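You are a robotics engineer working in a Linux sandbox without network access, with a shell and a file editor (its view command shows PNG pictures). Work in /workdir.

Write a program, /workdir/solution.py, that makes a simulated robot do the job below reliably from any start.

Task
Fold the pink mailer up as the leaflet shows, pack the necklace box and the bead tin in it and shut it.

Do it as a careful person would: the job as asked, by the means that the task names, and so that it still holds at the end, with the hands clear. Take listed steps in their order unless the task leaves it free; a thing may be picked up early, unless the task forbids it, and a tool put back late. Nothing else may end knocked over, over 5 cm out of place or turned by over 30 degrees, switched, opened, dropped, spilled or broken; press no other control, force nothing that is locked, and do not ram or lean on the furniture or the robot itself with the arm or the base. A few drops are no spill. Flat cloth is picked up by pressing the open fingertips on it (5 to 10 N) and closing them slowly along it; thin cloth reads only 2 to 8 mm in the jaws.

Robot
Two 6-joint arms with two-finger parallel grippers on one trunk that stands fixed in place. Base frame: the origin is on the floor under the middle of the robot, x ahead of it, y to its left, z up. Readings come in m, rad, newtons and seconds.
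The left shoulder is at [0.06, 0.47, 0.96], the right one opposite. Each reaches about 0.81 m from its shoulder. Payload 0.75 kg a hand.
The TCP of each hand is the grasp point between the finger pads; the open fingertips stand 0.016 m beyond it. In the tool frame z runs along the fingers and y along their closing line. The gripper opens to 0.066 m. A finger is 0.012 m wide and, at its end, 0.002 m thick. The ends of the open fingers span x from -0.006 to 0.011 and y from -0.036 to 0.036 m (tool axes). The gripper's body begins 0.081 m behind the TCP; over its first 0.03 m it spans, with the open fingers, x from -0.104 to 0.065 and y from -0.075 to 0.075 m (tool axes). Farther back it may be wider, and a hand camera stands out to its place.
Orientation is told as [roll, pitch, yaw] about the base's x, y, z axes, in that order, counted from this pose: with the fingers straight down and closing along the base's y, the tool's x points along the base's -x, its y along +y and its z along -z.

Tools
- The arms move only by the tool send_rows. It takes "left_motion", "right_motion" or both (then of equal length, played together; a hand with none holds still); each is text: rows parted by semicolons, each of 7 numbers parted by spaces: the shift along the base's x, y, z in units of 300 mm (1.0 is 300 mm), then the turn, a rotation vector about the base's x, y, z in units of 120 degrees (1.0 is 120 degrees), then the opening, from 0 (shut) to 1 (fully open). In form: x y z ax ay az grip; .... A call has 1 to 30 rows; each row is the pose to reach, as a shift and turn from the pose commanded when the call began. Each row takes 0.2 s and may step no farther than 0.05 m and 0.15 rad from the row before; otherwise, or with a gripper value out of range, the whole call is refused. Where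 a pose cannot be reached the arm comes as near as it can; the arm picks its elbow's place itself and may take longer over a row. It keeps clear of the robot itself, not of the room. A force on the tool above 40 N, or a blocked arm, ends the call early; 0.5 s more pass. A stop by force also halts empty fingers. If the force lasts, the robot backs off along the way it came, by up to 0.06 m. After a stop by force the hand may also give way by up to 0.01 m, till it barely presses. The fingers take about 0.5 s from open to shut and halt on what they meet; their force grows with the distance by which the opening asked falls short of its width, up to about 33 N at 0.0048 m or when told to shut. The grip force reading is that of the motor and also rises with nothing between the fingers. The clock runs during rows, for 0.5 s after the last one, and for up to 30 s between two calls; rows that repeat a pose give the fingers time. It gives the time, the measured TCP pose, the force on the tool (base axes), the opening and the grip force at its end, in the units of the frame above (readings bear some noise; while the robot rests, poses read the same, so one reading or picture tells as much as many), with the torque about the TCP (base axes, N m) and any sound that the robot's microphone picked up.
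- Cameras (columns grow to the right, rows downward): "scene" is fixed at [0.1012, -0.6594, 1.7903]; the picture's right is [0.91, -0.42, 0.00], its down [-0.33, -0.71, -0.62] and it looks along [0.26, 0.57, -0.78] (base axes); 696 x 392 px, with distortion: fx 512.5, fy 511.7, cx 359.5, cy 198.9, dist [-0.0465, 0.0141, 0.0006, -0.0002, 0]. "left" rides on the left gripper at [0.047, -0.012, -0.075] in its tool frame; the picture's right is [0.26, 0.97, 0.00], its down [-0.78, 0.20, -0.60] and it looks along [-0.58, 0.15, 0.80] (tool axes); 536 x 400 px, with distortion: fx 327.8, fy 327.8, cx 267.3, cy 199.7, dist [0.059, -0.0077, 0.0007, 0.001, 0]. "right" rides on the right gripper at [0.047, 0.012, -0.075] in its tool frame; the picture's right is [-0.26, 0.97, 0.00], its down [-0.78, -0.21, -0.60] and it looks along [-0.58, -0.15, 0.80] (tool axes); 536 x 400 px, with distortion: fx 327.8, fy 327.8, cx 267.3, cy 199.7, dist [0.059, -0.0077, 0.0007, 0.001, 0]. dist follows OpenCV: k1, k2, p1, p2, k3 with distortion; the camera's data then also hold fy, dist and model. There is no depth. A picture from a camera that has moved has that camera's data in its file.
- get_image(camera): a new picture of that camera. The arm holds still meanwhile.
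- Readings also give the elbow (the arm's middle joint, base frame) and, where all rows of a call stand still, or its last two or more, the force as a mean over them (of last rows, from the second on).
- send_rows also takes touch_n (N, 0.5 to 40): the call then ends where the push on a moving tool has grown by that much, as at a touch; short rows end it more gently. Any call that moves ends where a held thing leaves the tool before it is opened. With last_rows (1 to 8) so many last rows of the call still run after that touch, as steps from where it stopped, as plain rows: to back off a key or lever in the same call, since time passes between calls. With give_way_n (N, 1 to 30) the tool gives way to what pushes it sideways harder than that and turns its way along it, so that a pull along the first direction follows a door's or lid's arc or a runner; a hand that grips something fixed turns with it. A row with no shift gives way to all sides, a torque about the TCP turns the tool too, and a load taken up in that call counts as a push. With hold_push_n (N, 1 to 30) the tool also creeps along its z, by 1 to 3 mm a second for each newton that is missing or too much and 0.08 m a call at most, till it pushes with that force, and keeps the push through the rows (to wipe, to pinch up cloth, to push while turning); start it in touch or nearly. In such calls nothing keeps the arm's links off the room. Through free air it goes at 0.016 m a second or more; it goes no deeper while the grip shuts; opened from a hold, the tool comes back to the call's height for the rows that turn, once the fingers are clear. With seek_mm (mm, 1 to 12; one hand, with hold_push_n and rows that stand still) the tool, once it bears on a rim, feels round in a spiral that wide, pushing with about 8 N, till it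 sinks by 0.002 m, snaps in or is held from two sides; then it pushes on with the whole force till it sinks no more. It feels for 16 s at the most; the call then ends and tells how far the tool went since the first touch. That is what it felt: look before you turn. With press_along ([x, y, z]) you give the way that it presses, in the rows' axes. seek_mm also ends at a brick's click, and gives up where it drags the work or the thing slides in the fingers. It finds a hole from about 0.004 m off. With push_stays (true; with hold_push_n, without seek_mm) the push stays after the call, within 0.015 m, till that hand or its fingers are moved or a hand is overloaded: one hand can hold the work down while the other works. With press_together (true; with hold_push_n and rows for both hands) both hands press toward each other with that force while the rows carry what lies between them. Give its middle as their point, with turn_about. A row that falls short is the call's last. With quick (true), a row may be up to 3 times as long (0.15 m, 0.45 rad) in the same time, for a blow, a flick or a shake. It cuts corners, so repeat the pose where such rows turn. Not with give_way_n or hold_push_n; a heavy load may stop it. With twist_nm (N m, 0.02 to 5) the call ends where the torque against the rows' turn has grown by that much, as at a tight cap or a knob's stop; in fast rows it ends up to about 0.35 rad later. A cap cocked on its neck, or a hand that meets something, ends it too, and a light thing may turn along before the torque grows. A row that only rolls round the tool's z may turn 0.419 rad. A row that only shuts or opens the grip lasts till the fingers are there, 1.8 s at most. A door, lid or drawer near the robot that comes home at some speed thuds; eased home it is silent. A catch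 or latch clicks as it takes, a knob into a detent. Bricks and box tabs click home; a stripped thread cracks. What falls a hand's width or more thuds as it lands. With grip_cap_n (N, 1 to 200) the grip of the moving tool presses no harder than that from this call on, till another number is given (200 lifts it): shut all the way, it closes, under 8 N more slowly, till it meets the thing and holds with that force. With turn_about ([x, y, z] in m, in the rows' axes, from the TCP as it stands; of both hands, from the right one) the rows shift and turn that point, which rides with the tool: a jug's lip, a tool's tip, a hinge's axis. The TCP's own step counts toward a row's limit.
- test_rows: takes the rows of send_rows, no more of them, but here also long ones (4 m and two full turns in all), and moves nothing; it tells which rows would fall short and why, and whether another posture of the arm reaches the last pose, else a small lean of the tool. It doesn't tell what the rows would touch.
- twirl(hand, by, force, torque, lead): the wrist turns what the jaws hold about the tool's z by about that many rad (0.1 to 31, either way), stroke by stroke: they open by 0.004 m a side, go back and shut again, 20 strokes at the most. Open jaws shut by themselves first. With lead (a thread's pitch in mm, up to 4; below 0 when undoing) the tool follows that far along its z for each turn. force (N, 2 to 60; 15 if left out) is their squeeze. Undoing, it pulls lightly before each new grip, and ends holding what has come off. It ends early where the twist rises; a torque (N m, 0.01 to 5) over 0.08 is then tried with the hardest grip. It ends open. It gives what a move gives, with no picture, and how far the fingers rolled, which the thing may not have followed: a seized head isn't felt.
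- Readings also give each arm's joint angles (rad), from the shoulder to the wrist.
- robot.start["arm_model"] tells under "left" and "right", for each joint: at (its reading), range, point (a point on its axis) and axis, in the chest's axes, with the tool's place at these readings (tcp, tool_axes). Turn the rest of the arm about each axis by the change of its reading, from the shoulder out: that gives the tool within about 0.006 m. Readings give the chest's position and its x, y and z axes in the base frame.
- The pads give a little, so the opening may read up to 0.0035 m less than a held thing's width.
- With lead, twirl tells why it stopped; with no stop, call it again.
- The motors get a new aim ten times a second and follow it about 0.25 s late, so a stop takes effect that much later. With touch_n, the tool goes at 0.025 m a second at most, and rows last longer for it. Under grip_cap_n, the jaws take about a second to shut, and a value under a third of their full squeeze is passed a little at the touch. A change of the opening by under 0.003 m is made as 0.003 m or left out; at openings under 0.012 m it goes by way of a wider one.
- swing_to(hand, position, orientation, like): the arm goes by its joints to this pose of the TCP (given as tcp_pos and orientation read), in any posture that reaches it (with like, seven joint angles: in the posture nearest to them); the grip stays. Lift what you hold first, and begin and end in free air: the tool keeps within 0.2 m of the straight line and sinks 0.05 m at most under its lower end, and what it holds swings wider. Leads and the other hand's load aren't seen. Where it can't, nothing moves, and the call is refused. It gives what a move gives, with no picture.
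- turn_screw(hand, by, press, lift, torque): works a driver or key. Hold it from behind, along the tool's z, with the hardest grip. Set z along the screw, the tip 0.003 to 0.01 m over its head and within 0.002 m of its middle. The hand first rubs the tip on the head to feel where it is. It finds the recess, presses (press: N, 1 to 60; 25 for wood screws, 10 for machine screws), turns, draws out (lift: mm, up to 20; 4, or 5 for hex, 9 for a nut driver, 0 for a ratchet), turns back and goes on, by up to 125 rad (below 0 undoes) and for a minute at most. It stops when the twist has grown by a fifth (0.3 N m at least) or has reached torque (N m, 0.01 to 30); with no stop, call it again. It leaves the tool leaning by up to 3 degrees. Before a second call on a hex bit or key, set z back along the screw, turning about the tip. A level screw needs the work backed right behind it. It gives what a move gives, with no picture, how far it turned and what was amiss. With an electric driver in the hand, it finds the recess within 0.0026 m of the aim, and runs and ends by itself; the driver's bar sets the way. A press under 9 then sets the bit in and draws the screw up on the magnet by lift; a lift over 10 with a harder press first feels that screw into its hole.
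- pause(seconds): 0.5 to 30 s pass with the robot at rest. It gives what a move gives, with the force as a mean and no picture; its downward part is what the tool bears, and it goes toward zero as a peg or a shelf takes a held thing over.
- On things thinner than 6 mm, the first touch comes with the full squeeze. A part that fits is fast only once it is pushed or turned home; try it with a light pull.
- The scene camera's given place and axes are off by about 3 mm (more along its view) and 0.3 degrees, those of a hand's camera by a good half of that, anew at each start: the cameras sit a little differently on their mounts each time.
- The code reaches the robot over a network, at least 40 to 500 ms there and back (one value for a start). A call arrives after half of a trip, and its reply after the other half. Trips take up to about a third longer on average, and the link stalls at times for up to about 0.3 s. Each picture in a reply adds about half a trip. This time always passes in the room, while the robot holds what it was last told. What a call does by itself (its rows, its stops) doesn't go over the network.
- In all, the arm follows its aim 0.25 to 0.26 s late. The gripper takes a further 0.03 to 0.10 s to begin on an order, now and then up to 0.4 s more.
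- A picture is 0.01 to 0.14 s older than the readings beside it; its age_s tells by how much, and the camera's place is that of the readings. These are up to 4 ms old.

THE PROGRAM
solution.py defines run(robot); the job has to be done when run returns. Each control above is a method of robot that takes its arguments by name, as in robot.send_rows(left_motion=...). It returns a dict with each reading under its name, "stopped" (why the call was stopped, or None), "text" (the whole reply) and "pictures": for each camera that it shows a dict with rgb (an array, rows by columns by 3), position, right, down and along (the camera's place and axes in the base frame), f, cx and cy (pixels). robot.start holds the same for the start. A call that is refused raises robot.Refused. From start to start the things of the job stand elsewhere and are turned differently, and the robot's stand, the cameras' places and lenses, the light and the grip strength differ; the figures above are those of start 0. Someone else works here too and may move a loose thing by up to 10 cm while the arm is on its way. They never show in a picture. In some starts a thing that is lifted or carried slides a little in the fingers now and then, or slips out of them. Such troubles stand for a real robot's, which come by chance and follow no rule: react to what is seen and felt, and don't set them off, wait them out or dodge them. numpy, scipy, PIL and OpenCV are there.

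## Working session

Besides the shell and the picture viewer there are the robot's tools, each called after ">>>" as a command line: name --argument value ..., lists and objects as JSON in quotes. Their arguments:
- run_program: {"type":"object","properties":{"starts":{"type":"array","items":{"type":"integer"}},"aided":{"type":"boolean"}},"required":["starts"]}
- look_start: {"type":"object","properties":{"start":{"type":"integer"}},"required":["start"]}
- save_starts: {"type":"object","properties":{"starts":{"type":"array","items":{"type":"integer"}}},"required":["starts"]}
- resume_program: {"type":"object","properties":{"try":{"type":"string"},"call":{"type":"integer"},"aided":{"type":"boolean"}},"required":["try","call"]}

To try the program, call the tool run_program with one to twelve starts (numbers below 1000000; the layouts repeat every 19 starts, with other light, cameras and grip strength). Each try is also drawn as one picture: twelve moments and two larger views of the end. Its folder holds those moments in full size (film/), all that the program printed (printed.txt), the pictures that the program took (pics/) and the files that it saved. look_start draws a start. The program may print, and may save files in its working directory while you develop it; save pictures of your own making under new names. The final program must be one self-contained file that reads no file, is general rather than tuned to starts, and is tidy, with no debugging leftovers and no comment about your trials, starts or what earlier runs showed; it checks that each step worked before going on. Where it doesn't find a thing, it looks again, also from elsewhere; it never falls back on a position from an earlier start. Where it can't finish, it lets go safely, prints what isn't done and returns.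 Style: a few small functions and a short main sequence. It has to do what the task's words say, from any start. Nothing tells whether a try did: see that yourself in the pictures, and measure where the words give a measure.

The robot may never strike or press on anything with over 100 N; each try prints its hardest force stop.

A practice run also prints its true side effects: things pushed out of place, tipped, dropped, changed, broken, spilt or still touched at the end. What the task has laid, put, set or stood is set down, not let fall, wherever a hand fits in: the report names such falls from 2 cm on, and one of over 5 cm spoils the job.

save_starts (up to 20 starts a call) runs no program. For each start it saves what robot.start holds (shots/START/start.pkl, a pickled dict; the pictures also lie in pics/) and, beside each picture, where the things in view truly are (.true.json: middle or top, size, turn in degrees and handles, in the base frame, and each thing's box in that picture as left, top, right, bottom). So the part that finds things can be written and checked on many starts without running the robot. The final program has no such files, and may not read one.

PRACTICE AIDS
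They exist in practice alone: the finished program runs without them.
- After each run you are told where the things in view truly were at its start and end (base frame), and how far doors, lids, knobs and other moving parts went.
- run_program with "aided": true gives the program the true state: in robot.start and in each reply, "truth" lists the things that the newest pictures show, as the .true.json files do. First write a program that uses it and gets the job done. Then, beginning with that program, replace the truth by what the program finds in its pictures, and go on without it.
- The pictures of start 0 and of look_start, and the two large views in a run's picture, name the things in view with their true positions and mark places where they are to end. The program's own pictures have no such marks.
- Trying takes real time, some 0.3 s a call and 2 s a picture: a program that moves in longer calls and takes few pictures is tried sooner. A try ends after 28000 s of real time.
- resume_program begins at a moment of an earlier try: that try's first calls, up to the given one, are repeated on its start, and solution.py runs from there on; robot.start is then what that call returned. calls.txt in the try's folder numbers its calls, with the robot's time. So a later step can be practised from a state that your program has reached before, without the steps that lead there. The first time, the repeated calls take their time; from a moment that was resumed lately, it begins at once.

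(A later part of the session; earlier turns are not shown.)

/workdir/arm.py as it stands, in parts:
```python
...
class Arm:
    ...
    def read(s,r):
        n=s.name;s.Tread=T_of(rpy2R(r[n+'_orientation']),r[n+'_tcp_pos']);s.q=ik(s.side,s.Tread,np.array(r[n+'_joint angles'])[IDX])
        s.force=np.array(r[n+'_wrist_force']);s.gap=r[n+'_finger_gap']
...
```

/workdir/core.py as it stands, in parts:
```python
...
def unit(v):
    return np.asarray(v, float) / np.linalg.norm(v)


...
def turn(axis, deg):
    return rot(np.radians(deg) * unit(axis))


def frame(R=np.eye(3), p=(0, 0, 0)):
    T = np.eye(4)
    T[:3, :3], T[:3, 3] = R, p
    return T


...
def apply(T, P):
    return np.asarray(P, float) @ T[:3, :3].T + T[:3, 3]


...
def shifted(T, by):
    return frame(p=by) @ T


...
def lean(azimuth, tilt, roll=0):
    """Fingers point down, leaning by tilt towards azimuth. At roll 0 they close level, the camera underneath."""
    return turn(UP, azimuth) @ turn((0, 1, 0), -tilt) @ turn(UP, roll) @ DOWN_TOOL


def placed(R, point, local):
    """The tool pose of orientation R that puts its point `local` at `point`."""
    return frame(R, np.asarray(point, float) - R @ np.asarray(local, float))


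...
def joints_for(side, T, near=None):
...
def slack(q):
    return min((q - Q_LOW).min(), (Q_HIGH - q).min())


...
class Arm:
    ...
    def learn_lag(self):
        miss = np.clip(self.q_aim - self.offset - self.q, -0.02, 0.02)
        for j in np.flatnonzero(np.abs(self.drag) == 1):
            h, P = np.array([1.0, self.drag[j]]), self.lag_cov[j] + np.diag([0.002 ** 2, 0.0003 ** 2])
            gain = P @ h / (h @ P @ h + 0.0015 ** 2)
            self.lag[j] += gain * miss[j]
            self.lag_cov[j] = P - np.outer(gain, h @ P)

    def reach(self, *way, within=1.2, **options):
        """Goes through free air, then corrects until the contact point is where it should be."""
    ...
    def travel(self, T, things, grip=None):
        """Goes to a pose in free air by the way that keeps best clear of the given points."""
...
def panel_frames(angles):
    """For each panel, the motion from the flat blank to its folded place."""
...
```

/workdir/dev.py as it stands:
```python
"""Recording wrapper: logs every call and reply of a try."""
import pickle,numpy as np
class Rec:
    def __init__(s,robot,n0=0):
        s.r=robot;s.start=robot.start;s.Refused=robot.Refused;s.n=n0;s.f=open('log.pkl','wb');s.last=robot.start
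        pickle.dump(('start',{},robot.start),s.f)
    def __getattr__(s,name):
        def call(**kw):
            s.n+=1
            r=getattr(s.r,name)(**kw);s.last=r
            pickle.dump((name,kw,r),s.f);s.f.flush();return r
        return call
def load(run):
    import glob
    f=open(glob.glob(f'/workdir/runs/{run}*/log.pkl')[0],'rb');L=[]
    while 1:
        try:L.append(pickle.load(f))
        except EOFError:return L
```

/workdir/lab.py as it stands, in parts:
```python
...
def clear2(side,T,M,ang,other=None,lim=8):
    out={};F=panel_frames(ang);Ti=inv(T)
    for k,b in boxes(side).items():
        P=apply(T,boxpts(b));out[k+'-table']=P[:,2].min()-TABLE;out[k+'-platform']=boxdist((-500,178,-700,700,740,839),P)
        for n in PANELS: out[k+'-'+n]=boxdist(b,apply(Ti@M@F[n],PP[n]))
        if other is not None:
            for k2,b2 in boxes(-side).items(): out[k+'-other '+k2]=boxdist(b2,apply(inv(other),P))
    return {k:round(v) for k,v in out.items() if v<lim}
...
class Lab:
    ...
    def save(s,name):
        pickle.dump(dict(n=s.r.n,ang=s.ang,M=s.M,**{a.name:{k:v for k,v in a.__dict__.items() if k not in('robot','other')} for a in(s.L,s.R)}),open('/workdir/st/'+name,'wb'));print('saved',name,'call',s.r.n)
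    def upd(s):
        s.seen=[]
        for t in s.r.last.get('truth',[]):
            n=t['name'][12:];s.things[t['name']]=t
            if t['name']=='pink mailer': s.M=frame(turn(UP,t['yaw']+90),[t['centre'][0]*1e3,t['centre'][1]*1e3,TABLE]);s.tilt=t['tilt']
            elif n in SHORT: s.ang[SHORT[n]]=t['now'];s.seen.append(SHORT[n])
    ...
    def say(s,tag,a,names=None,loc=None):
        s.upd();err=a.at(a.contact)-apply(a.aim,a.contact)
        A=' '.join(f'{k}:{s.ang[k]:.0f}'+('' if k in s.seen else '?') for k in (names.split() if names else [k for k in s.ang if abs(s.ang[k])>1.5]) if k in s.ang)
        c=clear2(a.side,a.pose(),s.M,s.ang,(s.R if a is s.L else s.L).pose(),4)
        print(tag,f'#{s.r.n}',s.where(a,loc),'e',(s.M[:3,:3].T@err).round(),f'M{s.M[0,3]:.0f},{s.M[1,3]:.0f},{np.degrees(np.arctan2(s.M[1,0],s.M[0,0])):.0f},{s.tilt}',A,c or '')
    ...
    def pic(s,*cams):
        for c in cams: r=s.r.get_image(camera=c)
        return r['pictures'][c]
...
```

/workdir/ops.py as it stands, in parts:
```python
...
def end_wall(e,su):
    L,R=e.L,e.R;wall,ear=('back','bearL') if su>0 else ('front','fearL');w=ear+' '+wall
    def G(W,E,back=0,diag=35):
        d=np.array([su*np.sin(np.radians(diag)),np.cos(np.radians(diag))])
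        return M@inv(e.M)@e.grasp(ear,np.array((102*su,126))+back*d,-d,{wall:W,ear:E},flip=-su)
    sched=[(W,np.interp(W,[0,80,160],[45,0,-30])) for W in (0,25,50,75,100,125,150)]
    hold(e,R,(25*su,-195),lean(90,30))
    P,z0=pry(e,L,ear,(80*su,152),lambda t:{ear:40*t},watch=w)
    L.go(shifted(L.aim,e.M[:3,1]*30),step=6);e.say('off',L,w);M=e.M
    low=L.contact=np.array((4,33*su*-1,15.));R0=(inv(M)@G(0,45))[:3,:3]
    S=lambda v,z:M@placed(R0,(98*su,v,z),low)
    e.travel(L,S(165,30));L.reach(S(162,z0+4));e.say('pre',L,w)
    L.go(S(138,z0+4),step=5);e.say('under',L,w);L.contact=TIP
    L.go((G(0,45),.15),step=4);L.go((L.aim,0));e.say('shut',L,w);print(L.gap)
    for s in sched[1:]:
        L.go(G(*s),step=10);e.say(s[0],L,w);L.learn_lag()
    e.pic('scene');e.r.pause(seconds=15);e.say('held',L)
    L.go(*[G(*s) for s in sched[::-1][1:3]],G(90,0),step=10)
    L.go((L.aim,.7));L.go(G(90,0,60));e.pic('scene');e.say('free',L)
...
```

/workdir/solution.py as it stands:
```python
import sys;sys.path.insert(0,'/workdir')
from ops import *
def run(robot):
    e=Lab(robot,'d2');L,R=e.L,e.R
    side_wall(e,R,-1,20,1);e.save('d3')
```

>>> resume_program --try "031_start10" --call 234 --aided true

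```text
start 10: the program ran to its end; ended at 587 s after 33 calls; force stops 0; side effects: order box right inner is still touched; order box left inner is still touched; picture: runs/033_start10/film.png
truly, at the start (base frame, m): pink mailer middle [0.315, 0.112, 0.741], turned -89.0 degrees; necklace box middle [0.33, -0.316, 0.758], turned 129.0 degrees; pink mailer inside top [0.319, 0.112, 0.743], turned -89.0 degrees; bead tin middle [0.415, -0.257, 0.757], turned -55.0 degrees; pink mailer front wall middle [0.222, 0.11, 0.741], turned to 0.0 degrees (shut 90.0, open 0.0); pink mailer right outer wall middle [0.317, -0.018, 0.741], turned to 0.0 degrees (shut 90.0, open 0.0); pink mailer right front ear middle [0.226, -0.012, 0.741], turned to -0.0 degrees (shut 90.0, open 0.0); pink mailer right wall top middle [0.318, -0.052, 0.741], turned to 0.0 degrees (shut 90.0, open 0.0); pink mailer right inner wall middle [0.319, -0.087, 0.741], turned to 0.0 degrees (shut 90.0, open 0.0); pink mailer back wall middle [0.408, 0.114, 0.741], turned to -0.0 degrees (shut 90.0, open 0.0); pink mailer right back ear middle [0.409, -0.008, 0.741], turned to 0.0 degrees (shut 90.0, open 0.0); blue bead board middle [0.362, -0.294, 0.744], turned 125.0 degrees; pink mailer left front ear middle [0.22, 0.233, 0.741], turned to -0.0 degrees (shut 90.0, open 0.0); pink mailer left outer wall middle [0.312, 0.242, 0.741], turned to 0.0 degrees (shut 90.0, open 0.0); pink mailer left back ear middle [0.404, 0.237, 0.741], turned to 0.0 degrees (shut 90.0, open 0.0); pink mailer left wall top middle [0.311, 0.277, 0.741], turned to 0.0 degrees (shut 90.0, open 0.0)
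truly, at the end (base frame, m): pink mailer middle [0.398, 0.129, 0.741], turned -91.0 degrees; necklace box middle [0.33, -0.316, 0.758], turned 129.0 degrees; pink mailer inside top [0.402, 0.129, 0.743], turned -91.0 degrees; bead tin middle [0.415, -0.257, 0.757], turned -55.0 degrees; pink mailer right wall top middle [0.397, 0.04, 0.805], turned to 78.8 degrees (shut 90.0, open 0.0); pink mailer left inner wall middle [0.4, 0.328, 0.741], turned to 0.3 degrees (shut 90.0, open 0.0); pink mailer right inner wall middle [0.397, 0.075, 0.804], turned to 7.9 degrees (shut 90.0, open 0.0); pink mailer left wall top middle [0.4, 0.294, 0.741], turned to -0.3 degrees (shut 90.0, open 0.0); pink mailer right outer wall middle [0.396, 0.034, 0.773], turned to 95.5 degrees (shut 90.0, open 0.0); pink mailer right front ear middle [0.348, 0.056, 0.774], turned to 139.6 degrees (shut 90.0, open 0.0); pink mailer left outer wall middle [0.399, 0.259, 0.742], turned to 0.0 degrees (shut 90.0, open 0.0); pink mailer right back ear middle [0.445, 0.055, 0.774], turned to 139.7 degrees (shut 90.0, open 0.0); pink mailer left back ear middle [0.44, 0.233, 0.775], turned to 68.9 degrees (shut 90.0, open 0.0); pink mailer left front ear middle [0.358, 0.236, 0.775], turned to 65.2 degrees (shut 90.0, open 0.0); pink mailer right lid wing middle [0.476, 0.018, 0.864], turned to 0.5 degrees (shut 90.0, open 0.0); pink mailer front wall middle [0.331, 0.13, 0.772], turned to 81.3 degrees (shut 90.0, open 0.0)
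truly, parts that move: pink mailer front wall turns from 90 (shut) to 0 (open) degrees: 0 at the start, 0 to 81.3 on the way, 81.3 at the end; pink mailer right outer wall turns from 90 (shut) to 0 (open) degrees: 0 at the start, 0 to 97.1 on the way, 95.5 at the end; pink mailer right front ear turns from 90 (shut) to 0 (open) degrees: -0 at the start, -0 to 139.6 on the way, 139.6 at the end; pink mailer right wall top turns from 90 (shut) to 0 (open) degrees: 0 at the start, 0 to 79.6 on the way, 78.8 at the end; pink mailer right inner wall turns from 90 (shut) to 0 (open) degrees: 0 at the start, 0 to 39.6 on the way, 7.9 at the end; pink mailer back wall turns from 90 (shut) to 0 (open) degrees: -0 at the start, -0 to 72.9 on the way, 72.9 at the end; pink mailer right back ear turns from 90 (shut) to 0 (open) degrees: 0 at the start, 0 to 139.7 on the way, 139.7 at the end; pink mailer left front ear turns from 90 (shut) to 0 (open) degrees: -0 at the start, -0 to 65.2 on the way, 65.2 at the end
slack 0.33848289553300814 camera u 0.9396926207859084
push #243 [   1.  -230.1    0.9] e [ 1. -8.  2.] M395,128,-2,0 outerR:0 topR:0 innerR:0 fearR:67 bearR:68 front:81? back:79? 
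ramp #244 [  -1.8 -229.3    1.6] e [ 3. -7. -3.] M396,128,-1,0 outerR:1 topR:0 innerR:0 fearR:67 bearR:68 front:81? back:79? 
lift #245 [  -1.4 -200.4   46.2] e [ 5. -6. -2.] M398,129,-1,0 outerR:11 topR:20 innerR:19 fearR:67 bearR:67 front:81? back:79? 
(0, 38) #246 [  -1.1 -183.1   46.6] e [ 5. -4.  1.] M398,129,-1,0 outerR:15 topR:24 innerR:22 fearR:67 bearR:67 front:81? back:79? 
(30, 42) #247 [  -4.7 -142.6   78. ] e [ 1. -2. -0.] M398,129,-1,0 outerR:53 topR:17 innerR:13 fearR:76 bearR:75 front:74 back:79? 
(60, 45) #248 [ -5.  -94.3  84.7] e [-0. -1. -0.] M398,129,-1,0 outerR:90 topR:14 innerR:11 fearR:90 bearR:90 front:74 back:79? 
(88, 52) #249 [ -0.6 -53.7  69.4] e [3. 1. 8.] M398,129,-1,0 outerR:97 topR:48 innerR:39 fearR:117 bearR:117 front:73 back:73 
rest #253 [ -10.9 -164.8   77.3] e [-5.  2. -6.] M398,129,-1,0 outerR:53 topR:25 innerR:21 fearR:74 bearR:74 front:72 back:73? 
A #257 [  -5.2 -168.3   83.3] e [ 1. -1. -0.] M398,129,-1,0 outerR:34 topR:19 innerR:16 fearR:69 bearR:69 front:72? back:73? 
(50, 32) #258 [  -9.  -125.5   91. ] e [-4. -1. -4.] M398,129,-1,0 outerR:42 topR:19 innerR:16 fearR:69 bearR:69 front:72? back:73? 
(70, 43) #259 [ -3.2 -82.   82.8] e [ 1. -2. -2.] M398,129,-1,0 outerR:47 topR:25 innerR:20 fearR:71 bearR:71 front:72 back:73? 
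(88, 50) #260 [ -0.2 -52.2  78.7] e [ 4.  2. 14.] M398,129,-1,0 outerR:64 topR:69 innerR:31 fearR:81 bearR:81 front:72 back:73? 
(58, 55) #261 [  1.2 -45.8  76.2] e [ 5. 10. 26.] M398,129,-1,0 outerR:79 topR:77 innerR:18 fearR:110 bearR:110 front:73 back:73? 
(66, 46) #262 [  1.8 -48.3  73.2] e [ 6. 13. 34.] M398,129,-1,0 outerR:84 topR:78 innerR:15 fearR:121 bearR:121 front:75 back:73? 
(74, 35) #263 [  2.6 -53.   70.4] e [ 6. 16. 40.] M398,129,-1,0 outerR:89 topR:80 innerR:12 fearR:132 bearR:132 front:78 back:73? 
(82, 23) #264 [  2.9 -62.   69.5] e [ 7. 18. 46.] M398,129,-1,0 outerR:92 topR:78 innerR:11 fearR:135 bearR:136 front:80 back:73? 
(90, 10) #265 [  2.9 -71.5  67.9] e [ 7. 19. 48.] M398,129,-1,0 outerR:95 topR:77 innerR:11 fearR:139 bearR:139 front:81 back:73? 
pinch #267 [  3.8 -47.9  69.5] e [ 8. 15. 47.] M398,129,-1,0 outerR:96 topR:79 innerR:8 fearR:140 bearR:140 front:81 back:73? 
0.0
saved d3 call 267
```

View /workdir/runs/033_start10/film.png

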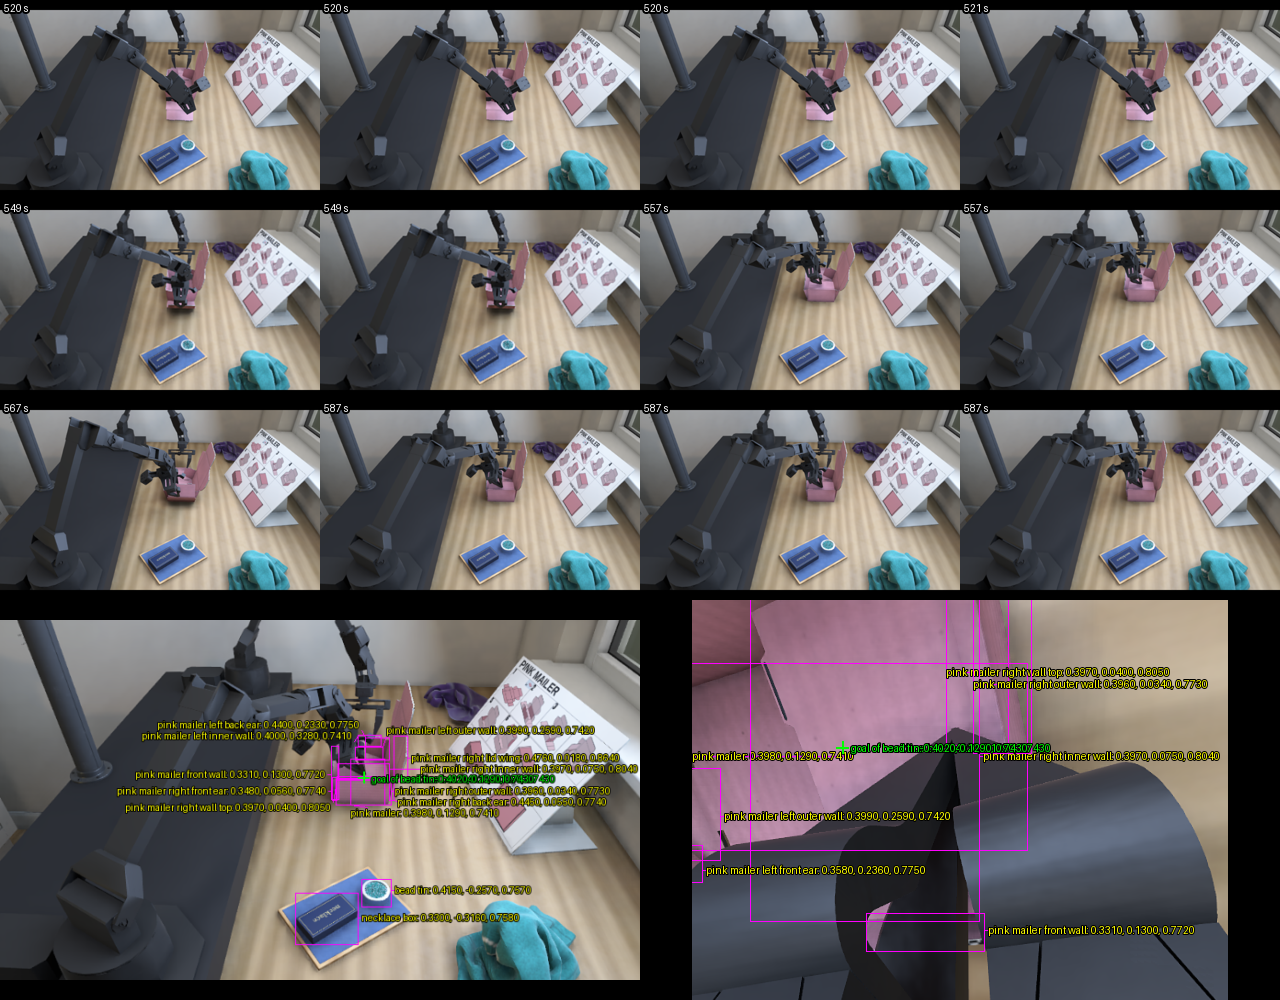

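```bash
cd /workdir; cat > t2.py <<'E'
import dev,sys
for run in sys.argv[1:]:
    L=dev.load(run);last=None
    for n,kw,r in L:
        d={t['name'][12:]:t['now'] for t in r.get('truth',[]) if 'now' in t}
        s=' '.join(f"{k}:{d[k]:.1f}" for k in('back wall','front wall','lid') if k in d)
        if s!=last and n=='get_image': print(run,round(r.get('time',0)),n,s)
        if n=='get_image': last=s
E
python3 t2.py 025 027 031 2>&1 | head -50
```

```text
025 0 get_image back wall:-0.0
025 0 get_image back wall:-0.1 lid:0.0
025 0 get_image back wall:144.8
025 0 get_image lid:-0.0
027 0 get_image lid:-0.0
027 0 get_image back wall:80.4 front wall:0.0 lid:0.0
027 0 get_image back wall:80.0 front wall:141.7
027 0 get_image front wall:85.7
027 0 get_image front wall:78.0
027 0 get_image back wall:85.8 lid:-0.3
031 0 get_image 
031 0 get_image front wall:82.5
031 0 get_image 
031 0 get_image back wall:77.5
031 0 get_image 
```

```bash
cd /workdir; for r in 022 023 024 025; do echo == $r; tail -n 22 runs/${r}_*/printed.txt | cut -c1-170; done; grep -n "sched" runs/02[2-5]*/solution.py | head
```

```text
== 022
hold #24 [  26.3 -195.2    6. ] e [ 0. -0. -0.] M314,112,1,0  
push #32 [ 88.4 154.4  -1.5] e [ 2.  5. -0.] M313,111,1,0 bearL:-0 back:0 
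lift #33 [ 88.6 140.3  36.1] e [ 4.  6. -0.] M313,110,1,0 bearL:41 back:0 
off #34 [ 83.6 156.9  36. ] e [-0. -2. -0.] M314,110,1,0 bearL:16 back:-0 
pre #38 [110.1 152.3  24.2] e [ 1. -0.  0.] M313,110,1,0 bearL:16 back:0 {'rail-table': -1}
in #39 [ 96.1 120.   21.4] e [-2.  2. -3.] M313,110,1,0 bearL:22 back:0 {'rail-table': -3, 'd405-table': 2}
shut #40 [ 95.3 117.7  22.4] e [-3.  0. -2.] M313,110,1,1 bearL:44 back:-0 {'rail-table': -3, 'd405-table': 3}
2.0
saved c1 call 41
(30, 35) #42 [ 85.  120.5  32.6] e [-4.  1. -3.] M310,110,2,1 bearL:34 bearR:0 back:28 lid:0 outerL:-0 
(60, 15) #43 [ 75.2 125.8  34.2] e [-5.  1. -3.] M305,110,3,1 bearL:14 bearR:0 back:57 lid:0 outerL:-0 
(85, 0) #44 [ 68.4 127.   34.4] e [-3.  1. -3.] M300,110,4,0 bearL:-1 bearR:0 back:82 lid:0? outerL:-0 
(110, -15) #45 [ 62.3 125.8  36.2] e [-1.  1. -2.] M296,110,5,0 bearL:-14 bearR:0 back:105 lid:0? outerL:-0 
!! 46 ['left hand out of reach, approached as far as the arm can: row 1 (row 1: joint 6 at its end (1 is at the shoulder); short by 0.004 m and 0.07']
(135, -30) #46 [ 62.  125.4  37.6] e [15.  3. -1.] M296,110,5,1 bearL:-15 bearR:0 back:105 lid:0? outerL:-0 
!! 47 ['left hand out of reach, approached as far as the arm can: row 1 (row 1: joint 6 at its end (1 is at the shoulder); short by 0.01 m and 0.07 ']
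(150, -35) #47 [ 61.8 125.3  37.9] e [23.  4.  2.] M296,110,5,1 bearL:-15 bearR:0 back:106 lid:0? outerL:-0 
held #49 [ 62.8 125.2  37.9] e [23.  4.  2.] M295,110,5,1 bearL:-15 back:106 lid:0? 
back #50 [ 83.8 124.1  52.9] e [25. -4. 15.] M299,110,4,4 bearL:7 back:45 lid:0 
free #53 [104.8 161.9  90. ] e [36.  1. 17.] M298,111,4,0 bearL:2 back:45? lid:-0 
== 023
                      ~~~~~~~~~^^^
  File "/workdir/ops.py", line 27, in back_wall
    L.travel(pre,*[G(*s) for s in sched],grip=.7);e.say('pre',L,'bearL back');print(L.q)
    ~~~~~~~~^^^^^^^^^^^^^^^^^^^^^^^^^^^^^^^^^^^^^
  File "/workdir/core.py", line 251, in travel
    self.reach((way[0], grip), step=40)
    ~~~~~~~~~~^^^^^^^^^^^^^^^^^^^^^^^^^
  File "/workdir/core.py", line 218, in reach
    self.go(*way, **options)
    ~~~~~~~^^^^^^^^^^^^^^^^^
  File "/workdir/core.py", line 201, in go
    reply = self.robot.send_rows(**{self.name + "_motion": self.rows(steps[i:i + 24])}, **options)
  File "/workdir/lab.py", line 27, in call
    r=f(**kw)
  File "/workdir/dev.py", line 10, in call
    r=getattr(s.r,name)(**kw);s.last=r
    return self._answer()
           ~~~~~~~~~~~~^^
Refused: row 1 steps farther than a row can; nothing moved
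== 024
push #33 [ 93.2 143.8  41.8] e [ 7. -6.  9.] M312,110,1,0 bearL:0 back:0 
lift #34 [ 91.9 126.3  69.3] e [ 7. -5.  6.] M312,110,1,0 bearL:0 back:0 
off #35 [ 92.  155.8  69.8] e [ 7. -6.  6.] M312,110,1,0 bearL:0 back:0 
pre #43 [ 98.4 162.5  33.8] e [0. 0. 0.] M312,110,1,0 bearL:0 back:0 
[0.2 0.8 1.5 0.7 1.5 2.7]
under #44 [ 98.8 135.1  35.2] e [1. 0. 1.] M312,110,1,0 bearL:0 back:0 
in #45 [101.8 117.5  24.4] e [-0.  1.  1.] M312,110,1,0 bearL:0 back:0 
shut #46 [102.7 117.7  24.3] e [1. 1. 1.] M312,110,1,0 bearL:0 back:0 
0.0
saved c1 call 47
20 #48 [ 92.3 119.3  31.5] e [-1. -1.  0.] M312,110,1,0 bearL:0 bearR:0 back:0 lid:0 outerL:0 
40 #49 [ 82.3 122.3  37.4] e [-3. -1.  1.] M312,110,1,0 bearL:0 bearR:0 back:0 lid:0 outerL:0 
60 #50 [ 74.1 123.7  41. ] e [-2. -2.  2.] M312,110,1,0 bearL:0 bearR:0 back:0 lid:0? outerL:0 
80 #51 [ 65.2 123.   42.9] e [-3. -3.  2.] M312,110,1,0 bearL:0 bearR:0 back:0 lid:0? outerL:0 
100 #52 [ 54.2 122.9  44.9] e [-4. -3.  3.] M312,110,1,0 bearL:0 bearR:0 back:0 lid:0? outerL:0 
120 #53 [ 43.7 122.6  42.5] e [-4. -2.  2.] M312,110,1,0 bearL:0 bearR:0 back:0 lid:0? outerL:0 
140 #54 [ 33.7 120.8  39.4] e [-4. -3.  3.] M312,110,1,0 bearL:0 bearR:0 back:0 lid:0? outerL:0 
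160 #55 [ 22.7 120.9  28.4] e [-6. -1. -1.] M312,110,1,0 bearL:0 bearR:0 back:0 lid:0? outerL:0 
held #57 [ 22.7 120.9  28.4] e [-6. -1. -1.] M312,110,1,0 bearL:0 back:0 lid:0? 
back #58 [ 59.  123.2  43.3] e [-2. -3.  1.] M312,110,1,0 bearL:0 back:0 lid:0? 
free #61 [ 58.8 170.9  78.3] e [-3. -4.  2.] M312,110,1,0 bearL:0 back:0? lid:0? 
saved d0 call 61
== 025
push #37 [ 85.4 154.7  -1.8] e [ 0.  6. -0.] M313,110,1,0 bearL:0 back:0 
lift #38 [ 84.9 147.6  27.1] e [ 4. 14. -2.] M315,109,0,0 bearL:30 back:0 
off #39 [ 84.1 161.8  27.6] e [ 1. -1. -1.] M315,109,1,0 bearL:10 back:0 
pre #48 [ 98.4 163.4   0.1] e [0. 1. 1.] M315,109,1,0 bearL:10 back:0 
[0.2 0.9 1.5 0.7 1.5 2.7]
under #49 [103.1 143.2   0.2] e [5. 8. 1.] M315,109,1,0 bearL:13 back:0 
in #50 [ 99.7 113.1  22.1] e [-2. -4. -1.] M315,109,1,3 bearL:34 back:-0 
shut #51 [ 99.9 110.8  22.5] e [-2. -5. -1.] M315,110,1,3 bearL:42 back:-0 
2.3
saved c1 call 52
20 #53 [ 96.4 113.6  29.2] e [-4. -5. -2.] M310,109,2,3 bearL:32 back:13 lid:0 
40 #54 [ 90.2 116.2  36.8] e [-2. -6.  0.] M310,109,2,3 bearL:18 back:35 lid:0 
60 #55 [ 80.8 118.3  39.3] e [-2. -4. -0.] M309,112,1,2 bearL:8 back:56 lid:0 
80 #56 [ 70.9 118.2  40.9] e [-3. -1. -0.] M310,116,1,2 bearL:-2 back:78 lid:0? 
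100 #57 [ 60.9 116.7  42.1] e [-0.  1.  0.] M312,119,1,2 bearL:-8 back:98 lid:0? 
120 #58 [ 48.9 117.2  39.7] e [ 1.  1. -1.] M313,119,0,2 bearL:-14 back:119 lid:0? 
140 #59 [ 40.6 115.7  36.7] e [-0.  2.  0.] M312,119,1,2 bearL:-20 back:138 lid:0? 
160 #60 [ 38.4 116.7  26.2] e [ 1.  5. -4.] M308,118,2,0 bearL:-25 back:145 lid:0? {'cam-wingL': 3}
held #62 [ 39.4 116.6  26.2] e [ 1.  5. -4.] M307,118,2,0 bearL:-25 back:146 lid:0? 
back #63 [ 62.9 119.6  40.4] e [ 3.  3. -1.] M314,119,0,0 bearL:1 back:91 lid:0? 
free #66 [ 64.1 168.3  79.5] e [5. 2. 3.] M314,119,0,0 bearL:-0 back:91? lid:-0 
saved d0 call 66
```

```bash
cd /workdir; cat > solution.py <<'E'
import sys;sys.path.insert(0,'/workdir')
from ops import *
def run(robot):
    e=Lab(robot,'d1');L,R=e.L,e.R;w='front fearL fearR outerR back'
    M=e.M;L.contact=TIP
    def P(W,r=45,off=0): return M@placed(lean(-45,30,0),apply(panel_frames({'front':W})['front'],(-61.5-r,20,-off-3)),TIP)
    print([round(slack(joints_for(1,P(W))),2) for W in(70,120,170)])
    e.travel(L,shifted(P(65),UP*60),0);L.reach(P(65))
    def look(tag): 
        e.pic('left');e.upd();e.say(tag,L,w)
    for peak,hold in((150,1),(165,1),(178,1),(178,20),(178,30)):
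        L.go(*[P(W) for W in np.linspace(80,peak,7)],step=8);look(peak);e.r.pause(seconds=hold)
        L.go(*[P(W) for W in np.linspace(peak,70,7)],step=8);look('rest')
    e.r.pause(seconds=30);look('later');e.r.pause(seconds=30);look('later')
E
```

```text
(no output)
```

>>> resume_program --try "027_start10" --call 129 --aided true

```text
start 10: the program ran to its end; ended at 452 s after 39 calls; force stops 0; side effects: order box right inner is still touched; picture: runs/034_start10/film.png
truly, at the start (base frame, m): pink mailer middle [0.315, 0.112, 0.741], turned -89.0 degrees; necklace box middle [0.33, -0.316, 0.758], turned 129.0 degrees; pink mailer inside top [0.319, 0.112, 0.743], turned -89.0 degrees; bead tin middle [0.415, -0.257, 0.757], turned -55.0 degrees; pink mailer front wall middle [0.222, 0.11, 0.741], turned to 0.0 degrees (shut 90.0, open 0.0); pink mailer right outer wall middle [0.317, -0.018, 0.741], turned to 0.0 degrees (shut 90.0, open 0.0); pink mailer right front ear middle [0.226, -0.012, 0.741], turned to -0.0 degrees (shut 90.0, open 0.0); pink mailer right wall top middle [0.318, -0.052, 0.741], turned to 0.0 degrees (shut 90.0, open 0.0); pink mailer right inner wall middle [0.319, -0.087, 0.741], turned to 0.0 degrees (shut 90.0, open 0.0); pink mailer back wall middle [0.408, 0.114, 0.741], turned to -0.0 degrees (shut 90.0, open 0.0); pink mailer right back ear middle [0.409, -0.008, 0.741], turned to 0.0 degrees (shut 90.0, open 0.0); blue bead board middle [0.362, -0.294, 0.744], turned 125.0 degrees; pink mailer left front ear middle [0.22, 0.233, 0.741], turned to -0.0 degrees (shut 90.0, open 0.0); pink mailer left outer wall middle [0.312, 0.242, 0.741], turned to 0.0 degrees (shut 90.0, open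 0.0); pink mailer left back ear middle [0.404, 0.237, 0.741], turned to 0.0 degrees (shut 90.0, open 0.0); pink mailer left wall top middle [0.311, 0.277, 0.741], turned to 0.0 degrees (shut 90.0, open 0.0)
truly, at the end (base frame, m): pink mailer middle [0.419, 0.122, 0.742], turned -97.0 degrees; necklace box middle [0.33, -0.316, 0.758], turned 129.0 degrees; pink mailer inside top [0.423, 0.121, 0.743], turned -97.0 degrees; bead tin middle [0.415, -0.257, 0.757], turned -55.0 degrees; pink mailer right inner wall middle [0.393, -0.076, 0.741], turned to 0.1 degrees (shut 90.0, open 0.0); pink mailer right wall top middle [0.397, -0.042, 0.741], turned to -0.1 degrees (shut 90.0, open 0.0); pink mailer front wall middle [0.356, 0.13, 0.773], turned to 87.6 degrees (shut 90.0, open 0.0); pink mailer right outer wall middle [0.402, -0.007, 0.742], turned to 0.0 degrees (shut 90.0, open 0.0); pink mailer right front ear middle [0.335, 0.01, 0.771], turned to -11.1 degrees (shut 90.0, open 0.0); pink mailer right back ear middle [0.474, -0.008, 0.77], turned to -9.8 degrees (shut 90.0, open 0.0); pink mailer left outer wall middle [0.435, 0.251, 0.742], turned to -0.0 degrees (shut 90.0, open 0.0); pink mailer right lid wing middle [0.487, 0.002, 0.864], turned to 0.5 degrees (shut 90.0, open 0.0); pink mailer back wall middle [0.485, 0.113, 0.773], turned to 79.8 degrees (shut 90.0, open 0.0); pink mailer left wall top middle [0.44, 0.285, 0.742], turned to 0.2 degrees (shut 90.0, open 0.0); pink mailer lid middle [0.501, 0.111, 0.863], turned to 0.0 degrees (shut 90.0, open 0.0); pink mailer left back ear middle [0.501, 0.235, 0.771], turned to -0.3 degrees (shut 90.0, open 0.0)
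truly, parts that move: pink mailer front wall turns from 90 (shut) to 0 (open) degrees: 0 at the start, 0 to 146.8 on the way, 87.6 at the end; pink mailer right outer wall turns from 90 (shut) to 0 (open) degrees: 0 at the start, 0 to 0 on the way, 0 at the end; pink mailer right front ear turns from 90 (shut) to 0 (open) degrees: -0 at the start, -24.8 to -0 on the way, -11.1 at the end; pink mailer right wall top turns from 90 (shut) to 0 (open) degrees: 0 at the start, -0.1 to 0 on the way, -0.1 at the end; pink mailer right inner wall turns from 90 (shut) to 0 (open) degrees: 0 at the start, 0 to 0.1 on the way, 0.1 at the end; pink mailer back wall turns from 90 (shut) to 0 (open) degrees: -0 at the start, -0 to 80 on the way, 79.8 at the end; pink mailer right back ear turns from 90 (shut) to 0 (open) degrees: 0 at the start, -9.9 to 0 on the way, -9.8 at the end; pink mailer left front ear turns from 90 (shut) to 0 (open) degrees: -0 at the start, -25 to -0 on the way, -6.1 at the end
[np.float64(-0.05), np.float64(-0.03), np.float64(-0.07)]
150 #141 [-28.1  21.8  29.3] e [-0.  1.  2.] M398,128,-3,0 front:139 fearL:-6 fearR:-6 outerR:0 back:80 
rest #144 [-86.1  19.4  42.6] e [-2.  0.  0.] M398,128,-3,0 front:86 fearL:-6 fearR:-5 outerR:0 back:80 
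165 #146 [-27.7  21.   25.7] e [5. 0. 8.] M407,126,-5,0 front:142 fearL:-13 fearR:-12 outerR:0 back:80 
rest #149 [-94.7  17.7  43.1] e [-1.  0.  1.] M407,126,-5,0 front:86 fearL:-6 fearR:-5 outerR:0 back:80 
178 #151 [-31.6  21.6  22. ] e [ 9. -0. 15.] M417,123,-7,0 front:144 fearL:-14 fearR:-14 outerR:0 back:80 
rest #154 [-105.7   15.4   42.2] e [-1. -1.  0.] M417,123,-7,0 front:87 fearL:-6 fearR:-8 outerR:0 back:80 
178 #156 [-37.3  22.5  17.2] e [ 4.  1. 10.] M417,123,-7,0 front:143 fearL:-12 fearR:-13 outerR:0 back:80 
rest #159 [-106.5   16.3   42.3] e [-0. -1.  0.] M418,122,-7,0 front:88 fearL:-6 fearR:-11 outerR:0 back:80 
178 #161 [-38.8  22.8  16.3] e [3. 0. 9.] M418,122,-7,0 front:143 fearL:-13 fearR:-15 outerR:0 back:80 
rest #164 [-108.7   17.    42.1] e [-2.  0. -0.] M419,122,-7,0 front:88 fearL:-6 fearR:-11 outerR:0 back:80 
later #166 [-108.7   17.    42.1] e [-2.  0. -0.] M419,122,-7,0 front:88 fearL:-6 fearR:-11 outerR:0 back:80 
later #168 [-108.7   17.    42.1] e [-2.  0. -0.] M419,122,-7,0 front:88 fearL:-6 fearR:-11 outerR:0 back:80
```

```bash
cd /workdir; cat > solution.py <<'E'
import sys;sys.path.insert(0,'/workdir')
from ops import *
def run(robot):
    e=Lab(robot,'d1');L,R=e.L,e.R;w='front fearL fearR outerR back'
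    M=e.M;L.contact=TIP
    def P(W,r=54,off=0): return M@placed(lean(-45,15,0),apply(panel_frames({'front':W})['front'],(-61.5-r,24,-off-1)),TIP)
    print([round(slack(joints_for(1,P(W))),2) for W in(70,120,170)])
    e.travel(L,shifted(P(65),UP*60),0);L.reach(P(65))
    def look(tag): 
        e.pic('left');e.upd();e.say(tag,L,w)
    for F in(5,10,16,24):
        M=e.M
        L.go(*[P(W) for W in np.linspace(80,140,7)],step=8);L.learn_lag()
        for i in range(4):
            L.go((P(e.ang['front']+3 if i else 143),None,(0,0,-F)),step=3);look(F)
        e.r.pause(seconds=10)
        L.go((P(140),None,(0,0,0)),*[P(W) for W in np.linspace(140,70,7)],step=8);look('rest')
E
```

```text
(no output)
```

>>> resume_program --try "027_start10" --call 129 --aided true

```text
start 10: the program ran to its end; ended at 397 s after 58 calls; force stops 0; side effects: order box right inner is still touched; picture: runs/035_start10/film.png
truly, at the start (base frame, m): pink mailer middle [0.315, 0.112, 0.741], turned -89.0 degrees; necklace box middle [0.33, -0.316, 0.758], turned 129.0 degrees; pink mailer inside top [0.319, 0.112, 0.743], turned -89.0 degrees; bead tin middle [0.415, -0.257, 0.757], turned -55.0 degrees; pink mailer front wall middle [0.222, 0.11, 0.741], turned to 0.0 degrees (shut 90.0, open 0.0); pink mailer right outer wall middle [0.317, -0.018, 0.741], turned to 0.0 degrees (shut 90.0, open 0.0); pink mailer right front ear middle [0.226, -0.012, 0.741], turned to -0.0 degrees (shut 90.0, open 0.0); pink mailer right wall top middle [0.318, -0.052, 0.741], turned to 0.0 degrees (shut 90.0, open 0.0); pink mailer right inner wall middle [0.319, -0.087, 0.741], turned to 0.0 degrees (shut 90.0, open 0.0); pink mailer back wall middle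 [0.408, 0.114, 0.741], turned to -0.0 degrees (shut 90.0, open 0.0); pink mailer right back ear middle [0.409, -0.008, 0.741], turned to 0.0 degrees (shut 90.0, open 0.0); blue bead board middle [0.362, -0.294, 0.744], turned 125.0 degrees; pink mailer left front ear middle [0.22, 0.233, 0.741], turned to -0.0 degrees (shut 90.0, open 0.0); pink mailer left outer wall middle [0.312, 0.242, 0.741], turned to 0.0 degrees (shut 90.0, open 0.0); pink mailer left back ear middle [0.404, 0.237, 0.741], turned to 0.0 degrees (shut 90.0, open 0.0); pink mailer left wall top middle [0.311, 0.277, 0.741], turned to 0.0 degrees (shut 90.0, open 0.0)
truly, at the end (base frame, m): pink mailer middle [0.408, 0.127, 0.742], turned -95.0 degrees; necklace box middle [0.33, -0.316, 0.758], turned 129.0 degrees; pink mailer inside top [0.412, 0.126, 0.743], turned -95.0 degrees; bead tin middle [0.415, -0.257, 0.757], turned -55.0 degrees; pink mailer right inner wall middle [0.39, -0.072, 0.741], turned to 0.1 degrees (shut 90.0, open 0.0); pink mailer right wall top middle [0.393, -0.038, 0.741], turned to -0.1 degrees (shut 90.0, open 0.0); pink mailer front wall middle [0.35, 0.132, 0.773], turned to 97.0 degrees (shut 90.0, open 0.0); pink mailer right outer wall middle [0.396, -0.003, 0.742], turned to 0.0 degrees (shut 90.0, open 0.0); pink mailer left front ear middle [0.342, 0.248, 0.774], turned to -43.6 degrees (shut 90.0, open 0.0); pink mailer right front ear middle [0.321, 0.019, 0.774], turned to -43.6 degrees (shut 90.0, open 0.0); pink mailer right back ear middle [0.468, -0.001, 0.77], turned to -9.9 degrees (shut 90.0, open 0.0); pink mailer left outer wall middle [0.419, 0.256, 0.742], turned to 0.0 degrees (shut 90.0, open 0.0); pink mailer back wall middle [0.475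, 0.121, 0.773], turned to 79.9 degrees (shut 90.0, open 0.0); pink mailer right lid wing middle [0.481, 0.009, 0.864], turned to 0.5 degrees (shut 90.0, open 0.0); pink mailer lid middle [0.49, 0.119, 0.863], turned to 0.0 degrees (shut 90.0, open 0.0); pink mailer left wall top middle [0.423, 0.291, 0.742], turned to 0.2 degrees (shut 90.0, open 0.0)
truly, parts that move: pink mailer front wall turns from 90 (shut) to 0 (open) degrees: 0 at the start, 0 to 162 on the way, 97 at the end; pink mailer right outer wall turns from 90 (shut) to 0 (open) degrees: 0 at the start, 0 to 0 on the way, 0 at the end; pink mailer right front ear turns from 90 (shut) to 0 (open) degrees: -0 at the start, -76.8 to -0 on the way, -43.6 at the end; pink mailer right wall top turns from 90 (shut) to 0 (open) degrees: 0 at the start, -0.1 to 0 on the way, -0.1 at the end; pink mailer right inner wall turns from 90 (shut) to 0 (open) degrees: 0 at the start, 0 to 0.1 on the way, 0.1 at the end; pink mailer back wall turns from 90 (shut) to 0 (open) degrees: -0 at the start, -0 to 80 on the way, 79.9 at the end; pink mailer right back ear turns from 90 (shut) to 0 (open) degrees: 0 at the start, -9.9 to 0 on the way, -9.9 at the end; pink mailer left front ear turns from 90 (shut) to 0 (open) degrees: -0 at the start, -76.8 to -0 on the way, -43.6 at the end
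[np.float64(0.36), np.float64(0.41), np.float64(0.36)]
5 #142 [-20.4  23.7  36.4] e [-1. -0.  1.] M395,129,-2,0 front:140 fearL:-8 fearR:-8 outerR:-0 back:80 
5 #144 [-19.8  24.   35.7] e [-0. -0. -0.] M395,129,-2,0 front:141 fearL:-11 fearR:-10 outerR:-0 back:80 
5 #146 [-19.4  23.8  35.3] e [ 0. -0. -0.] M395,129,-2,0 front:142 fearL:-12 fearR:-11 outerR:-0 back:80 
5 #148 [-19.1  23.7  34.8] e [-0. -0.  0.] M395,129,-2,0 front:142 fearL:-14 fearR:-12 outerR:-0 back:80 
rest #151 [-81.   22.6  51.2] e [ 2. -1. -0.] M396,129,-2,0 front:86 fearL:-6 fearR:-5 outerR:-0 back:80 
10 #154 [-23.6  24.3  32.7] e [-2.  1. -3.] M397,129,-3,0 front:141 fearL:-11 fearR:-10 outerR:0 back:80 
10 #156 [-23.5  25.1  30.4] e [-3.  1. -4.] M397,129,-3,0 front:143 fearL:-16 fearR:-15 outerR:0 back:80 
10 #158 [-23.   24.7  29.6] e [-4.  1. -4.] M397,129,-3,0 front:144 fearL:-18 fearR:-17 outerR:0 back:80 
10 #160 [-22.4  25.1  29. ] e [-4.  1. -4.] M397,129,-3,0 front:145 fearL:-20 fearR:-19 outerR:0 back:80 
rest #163 [-85.3  22.5  51.8] e [ 1. -1.  0.] M400,128,-3,0 front:87 fearL:-6 fearR:-10 outerR:0 back:80 
16 #166 [-25.8  26.5  29.1] e [-5.  3. -7.] M401,128,-4,0 front:143 fearL:-15 fearR:-15 outerR:0 back:80 
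16 #168 [-26.1  27.7  25.7] e [-7.  4. -8.] M401,128,-4,0 front:146 fearL:-21 fearR:-20 outerR:0 back:80 
16 #170 [-25.1  27.6  24.5] e [-7.  4. -7.] M401,128,-4,0 front:147 fearL:-25 fearR:-25 outerR:0 back:80 
16 #172 [-24.5  28.   23.5] e [-7.  4. -7.] M401,128,-4,0 front:149 fearL:-28 fearR:-28 outerR:0 back:80 
rest #175 [-86.9  20.7  51.7] e [ 2. -1.  0.] M406,127,-5,0 front:90 fearL:-17 fearR:-18 outerR:0 back:80 
24 #178 [-29.1  31.3  23.7] e [ -9.   7. -12.] M406,127,-5,0 front:147 fearL:-24 fearR:-25 outerR:0 back:80 
24 #180 [-29.3  32.2  19.7] e [-13.   8. -11.] M406,127,-5,0 front:150 fearL:-33 fearR:-33 outerR:0 back:80 
24 #182 [-28.   32.1  17.6] e [-14.   8. -10.] M406,127,-5,0 front:154 fearL:-46 fearR:-46 outerR:0 back:80 
24 #184 [-25.9  32.4  13.4] e [-13.   8. -11.] M406,127,-5,0 front:161 fearL:-70 fearR:-70 outerR:0 back:80 
rest #187 [-81.2  24.2  51.3] e [ 3.  0. -0.] M408,127,-5,0 front:97 fearL:-44 fearR:-44 outerR:0 back:80
```

```bash
cd /workdir
cat > t.py <<'E'
from ops import *
def G(M,su,W,E,diag=35,uv=(102,126)):
    wall,ear=('back','bearL') if su>0 else ('front','fearL')
    d=-np.array([su*np.sin(np.radians(diag)),np.cos(np.radians(diag))]);z=unit([*d,0.]);y=UP*su
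    return M@panel_frames({wall:W,ear:E})[ear]@placed(np.array([np.cross(y,z),y,z]).T,[uv[0]*su,uv[1],CARD/2],TIP)
S=[(0,45),(40,22),(80,0),(120,-15),(140,-35),(150,-55),(158,-70),(120,-20),(92,0),(88,30),(88,60),(88,90)]
for su,Ms in((1,((315,112,1),(400,130,-2),(360,200,0),(360,200,-20),(360,200,20))),(-1,((400,130,-2),(400,200,-15),(420,130,-20)))):
  for m in Ms:
    M=frame(turn(UP,m[2]),(m[0],m[1],740));print(su,m);near=None
    for W,E in S:
        T=G(M,su,W,E);q=joints_for(1,T);ang={'back':W,'bearL':E} if su>0 else {'back':90,'front':W,'fearL':E}
        if m==Ms[0]: print('   ',W,E,np.round(q*57.3).astype(int),round(slack(q),2),T[:3,2].round(1),clear2(1,T,M,ang,None,10))
        else: print(round(slack(q),2),end=' ')
    print()
E
python3 t.py
```

```text
1 (315, 112, 1)
    0 45 [ 13  52  83  45  84 158] 0.14 [-0.6 -0.6 -0.6] {}
    40 22 [ 10  38 110  63  62  99] 0.52 [-0.2 -0.8 -0.6] {}
    80 0 [  9  35 121  77  58  41] 0.57 [-0.1 -0.8 -0.6] {'d405-table': 9}
    120 -15 [ 12  29 134  97  49 -16] 0.66 [ 0.1 -0.8 -0.6] {}
    140 -35 [ 19  22 136  96  36 -34] 0.53 [ 0.1 -0.7 -0.7] {}
    150 -55 [ 29  17 133  71  20 -17] 0.25 [ 0.2 -0.5 -0.9] {}
    158 -70 [ 39  16 130  16  13  35] 0.12 [ 0.2 -0.3 -0.9] {}
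    120 -20 [ 13  28 131  89  48 -10] 0.69 [ 0.1 -0.8 -0.6] {}
    92 0 [ 10  32 128  88  53  22] 0.63 [ 0.  -0.8 -0.6] {}
    88 30 [ 21  26 146 137  48   9] 0.46 [ 0.4 -0.7 -0.6] {}
    88 60 [  49   25  149 -159   48   -1] 0.18 [ 0.7 -0.4 -0.6] {'d405-platform': -6}
    88 90 [ 67  29 134 -98  48 -22] 0.67 [ 0.8  0.  -0.6] {'d405-platform': -22}

1 (400, 130, -2)
-0.06 0.31 0.4 0.54 0.63 0.44 0.3 0.54 0.48 0.63 -0.14 0.61 
1 (360, 200, 0)
0.17 0.43 0.5 0.62 0.67 0.43 0.21 0.63 0.56 0.58 -0.01 0.48 
1 (360, 200, -20)
-0.31 0.2 0.3 0.45 0.57 0.68 0.43 0.45 0.38 0.57 0.59 0.09 
1 (360, 200, 20)
0.26 0.61 0.65 0.45 0.42 0.19 0.04 0.5 0.54 0.27 0.27 0.59 
-1 (400, 130, -2)
    0 45 [  35   31  159  169   64 -122] -0.0 [ 0.6 -0.6 -0.6] {'cam-platform': 9, 'motor-platform': 2}
    40 22 [ 12  26 147 113  50 -55] 0.43 [ 0.2 -0.8 -0.6] {}
    80 0 [  7  29 138  93  54   3] 0.59 [ 0.1 -0.8 -0.6] {'d405-table': 9}
    120 -15 [  7  32 125  72  57  65] 0.63 [-0.1 -0.8 -0.6] {}
    140 -35 [ 12  28 122  61  51 106] 0.69 [-0.2 -0.7 -0.7] {}
    150 -55 [ 20  25 118  43  47 146] 0.35 [-0.2 -0.5 -0.9] {}
    158 -70 [ 26  27 109  26  54 177] -0.19 [-0.3 -0.3 -0.9] {'cam-wingL': 8}
    120 -20 [  9  29 129  76  53  66] 0.68 [-0.1 -0.8 -0.6] {}
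    92 0 [  7  31 131  81  56  24] 0.64 [-0.  -0.8 -0.6] {}
    88 30 [ 10  38 110  53  70  30] 0.51 [-0.4 -0.7 -0.6] {}
    88 60 [17 49 85 35 90 30] 0.33 [-0.7 -0.4 -0.6] {'rail-lid': -3, 'rail-wingL': -12, 'motor-wingL': -11}
    88 90 [ 27  59  62  21 108  23] 0.15 [-0.8  0.  -0.6] {'rail-back': 9, 'rail-lid': -11, 'rail-wingL': -12, 'motor-lid': -9, 'motor-wingL': -11}

-1 (400, 200, -15)
0.34 0.66 0.59 0.52 0.6 0.57 0.11 0.58 0.55 0.41 0.25 0.15 
-1 (420, 130, -20)
0.5 0.6 0.52 0.43 0.49 0.45 0.02 0.49 0.47 0.29 0.05 -0.3 
```

```bash
cd /workdir; python3 - <<'E'
s=open('ops.py').read()
a=s.index("    for s in sched[1:]:\n        L.go(G(*s)");b=s.index("EARWAY=")
s=s[:a]+'''    for W,E in((25,30),(50,17),(75,3),(100,-8),(120,-15),(138,-30)):
        L.go(G(W,E),step=10);L.learn_lag()
    e.pic('scene');w=f'{wall} {ear} {ear[:-1]}R';e.say(138,L,w)
    for W,E,F in((146,-42,6),(152,-52,10),(156,-56,14)):
        L.go((G(W,E),None,(0,0,-F)),step=5);e.r.pause(seconds=3);e.pic('scene');e.say(W,L,w)
    e.r.pause(seconds=10);e.pic('scene');e.say('held',L,w)
    L.go((G(138,-30),None,(0,0,0)),G(115,-10),G(96,0),G(94,30),step=10);e.say('up',L,w)
    L.go((L.aim,.7));L.go(G(94,20,60));e.pic('scene');e.say('free',L)
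'''+s[b:]
open('ops.py','w').write(s)
E
cat > solution.py <<'E'
import sys;sys.path.insert(0,'/workdir')
from ops import *
def run(robot):
    e=Lab(robot,'b0');L,R=e.L,e.R
    end_wall(e,1);e.save('e0')
E
```

```text
(no output)
```

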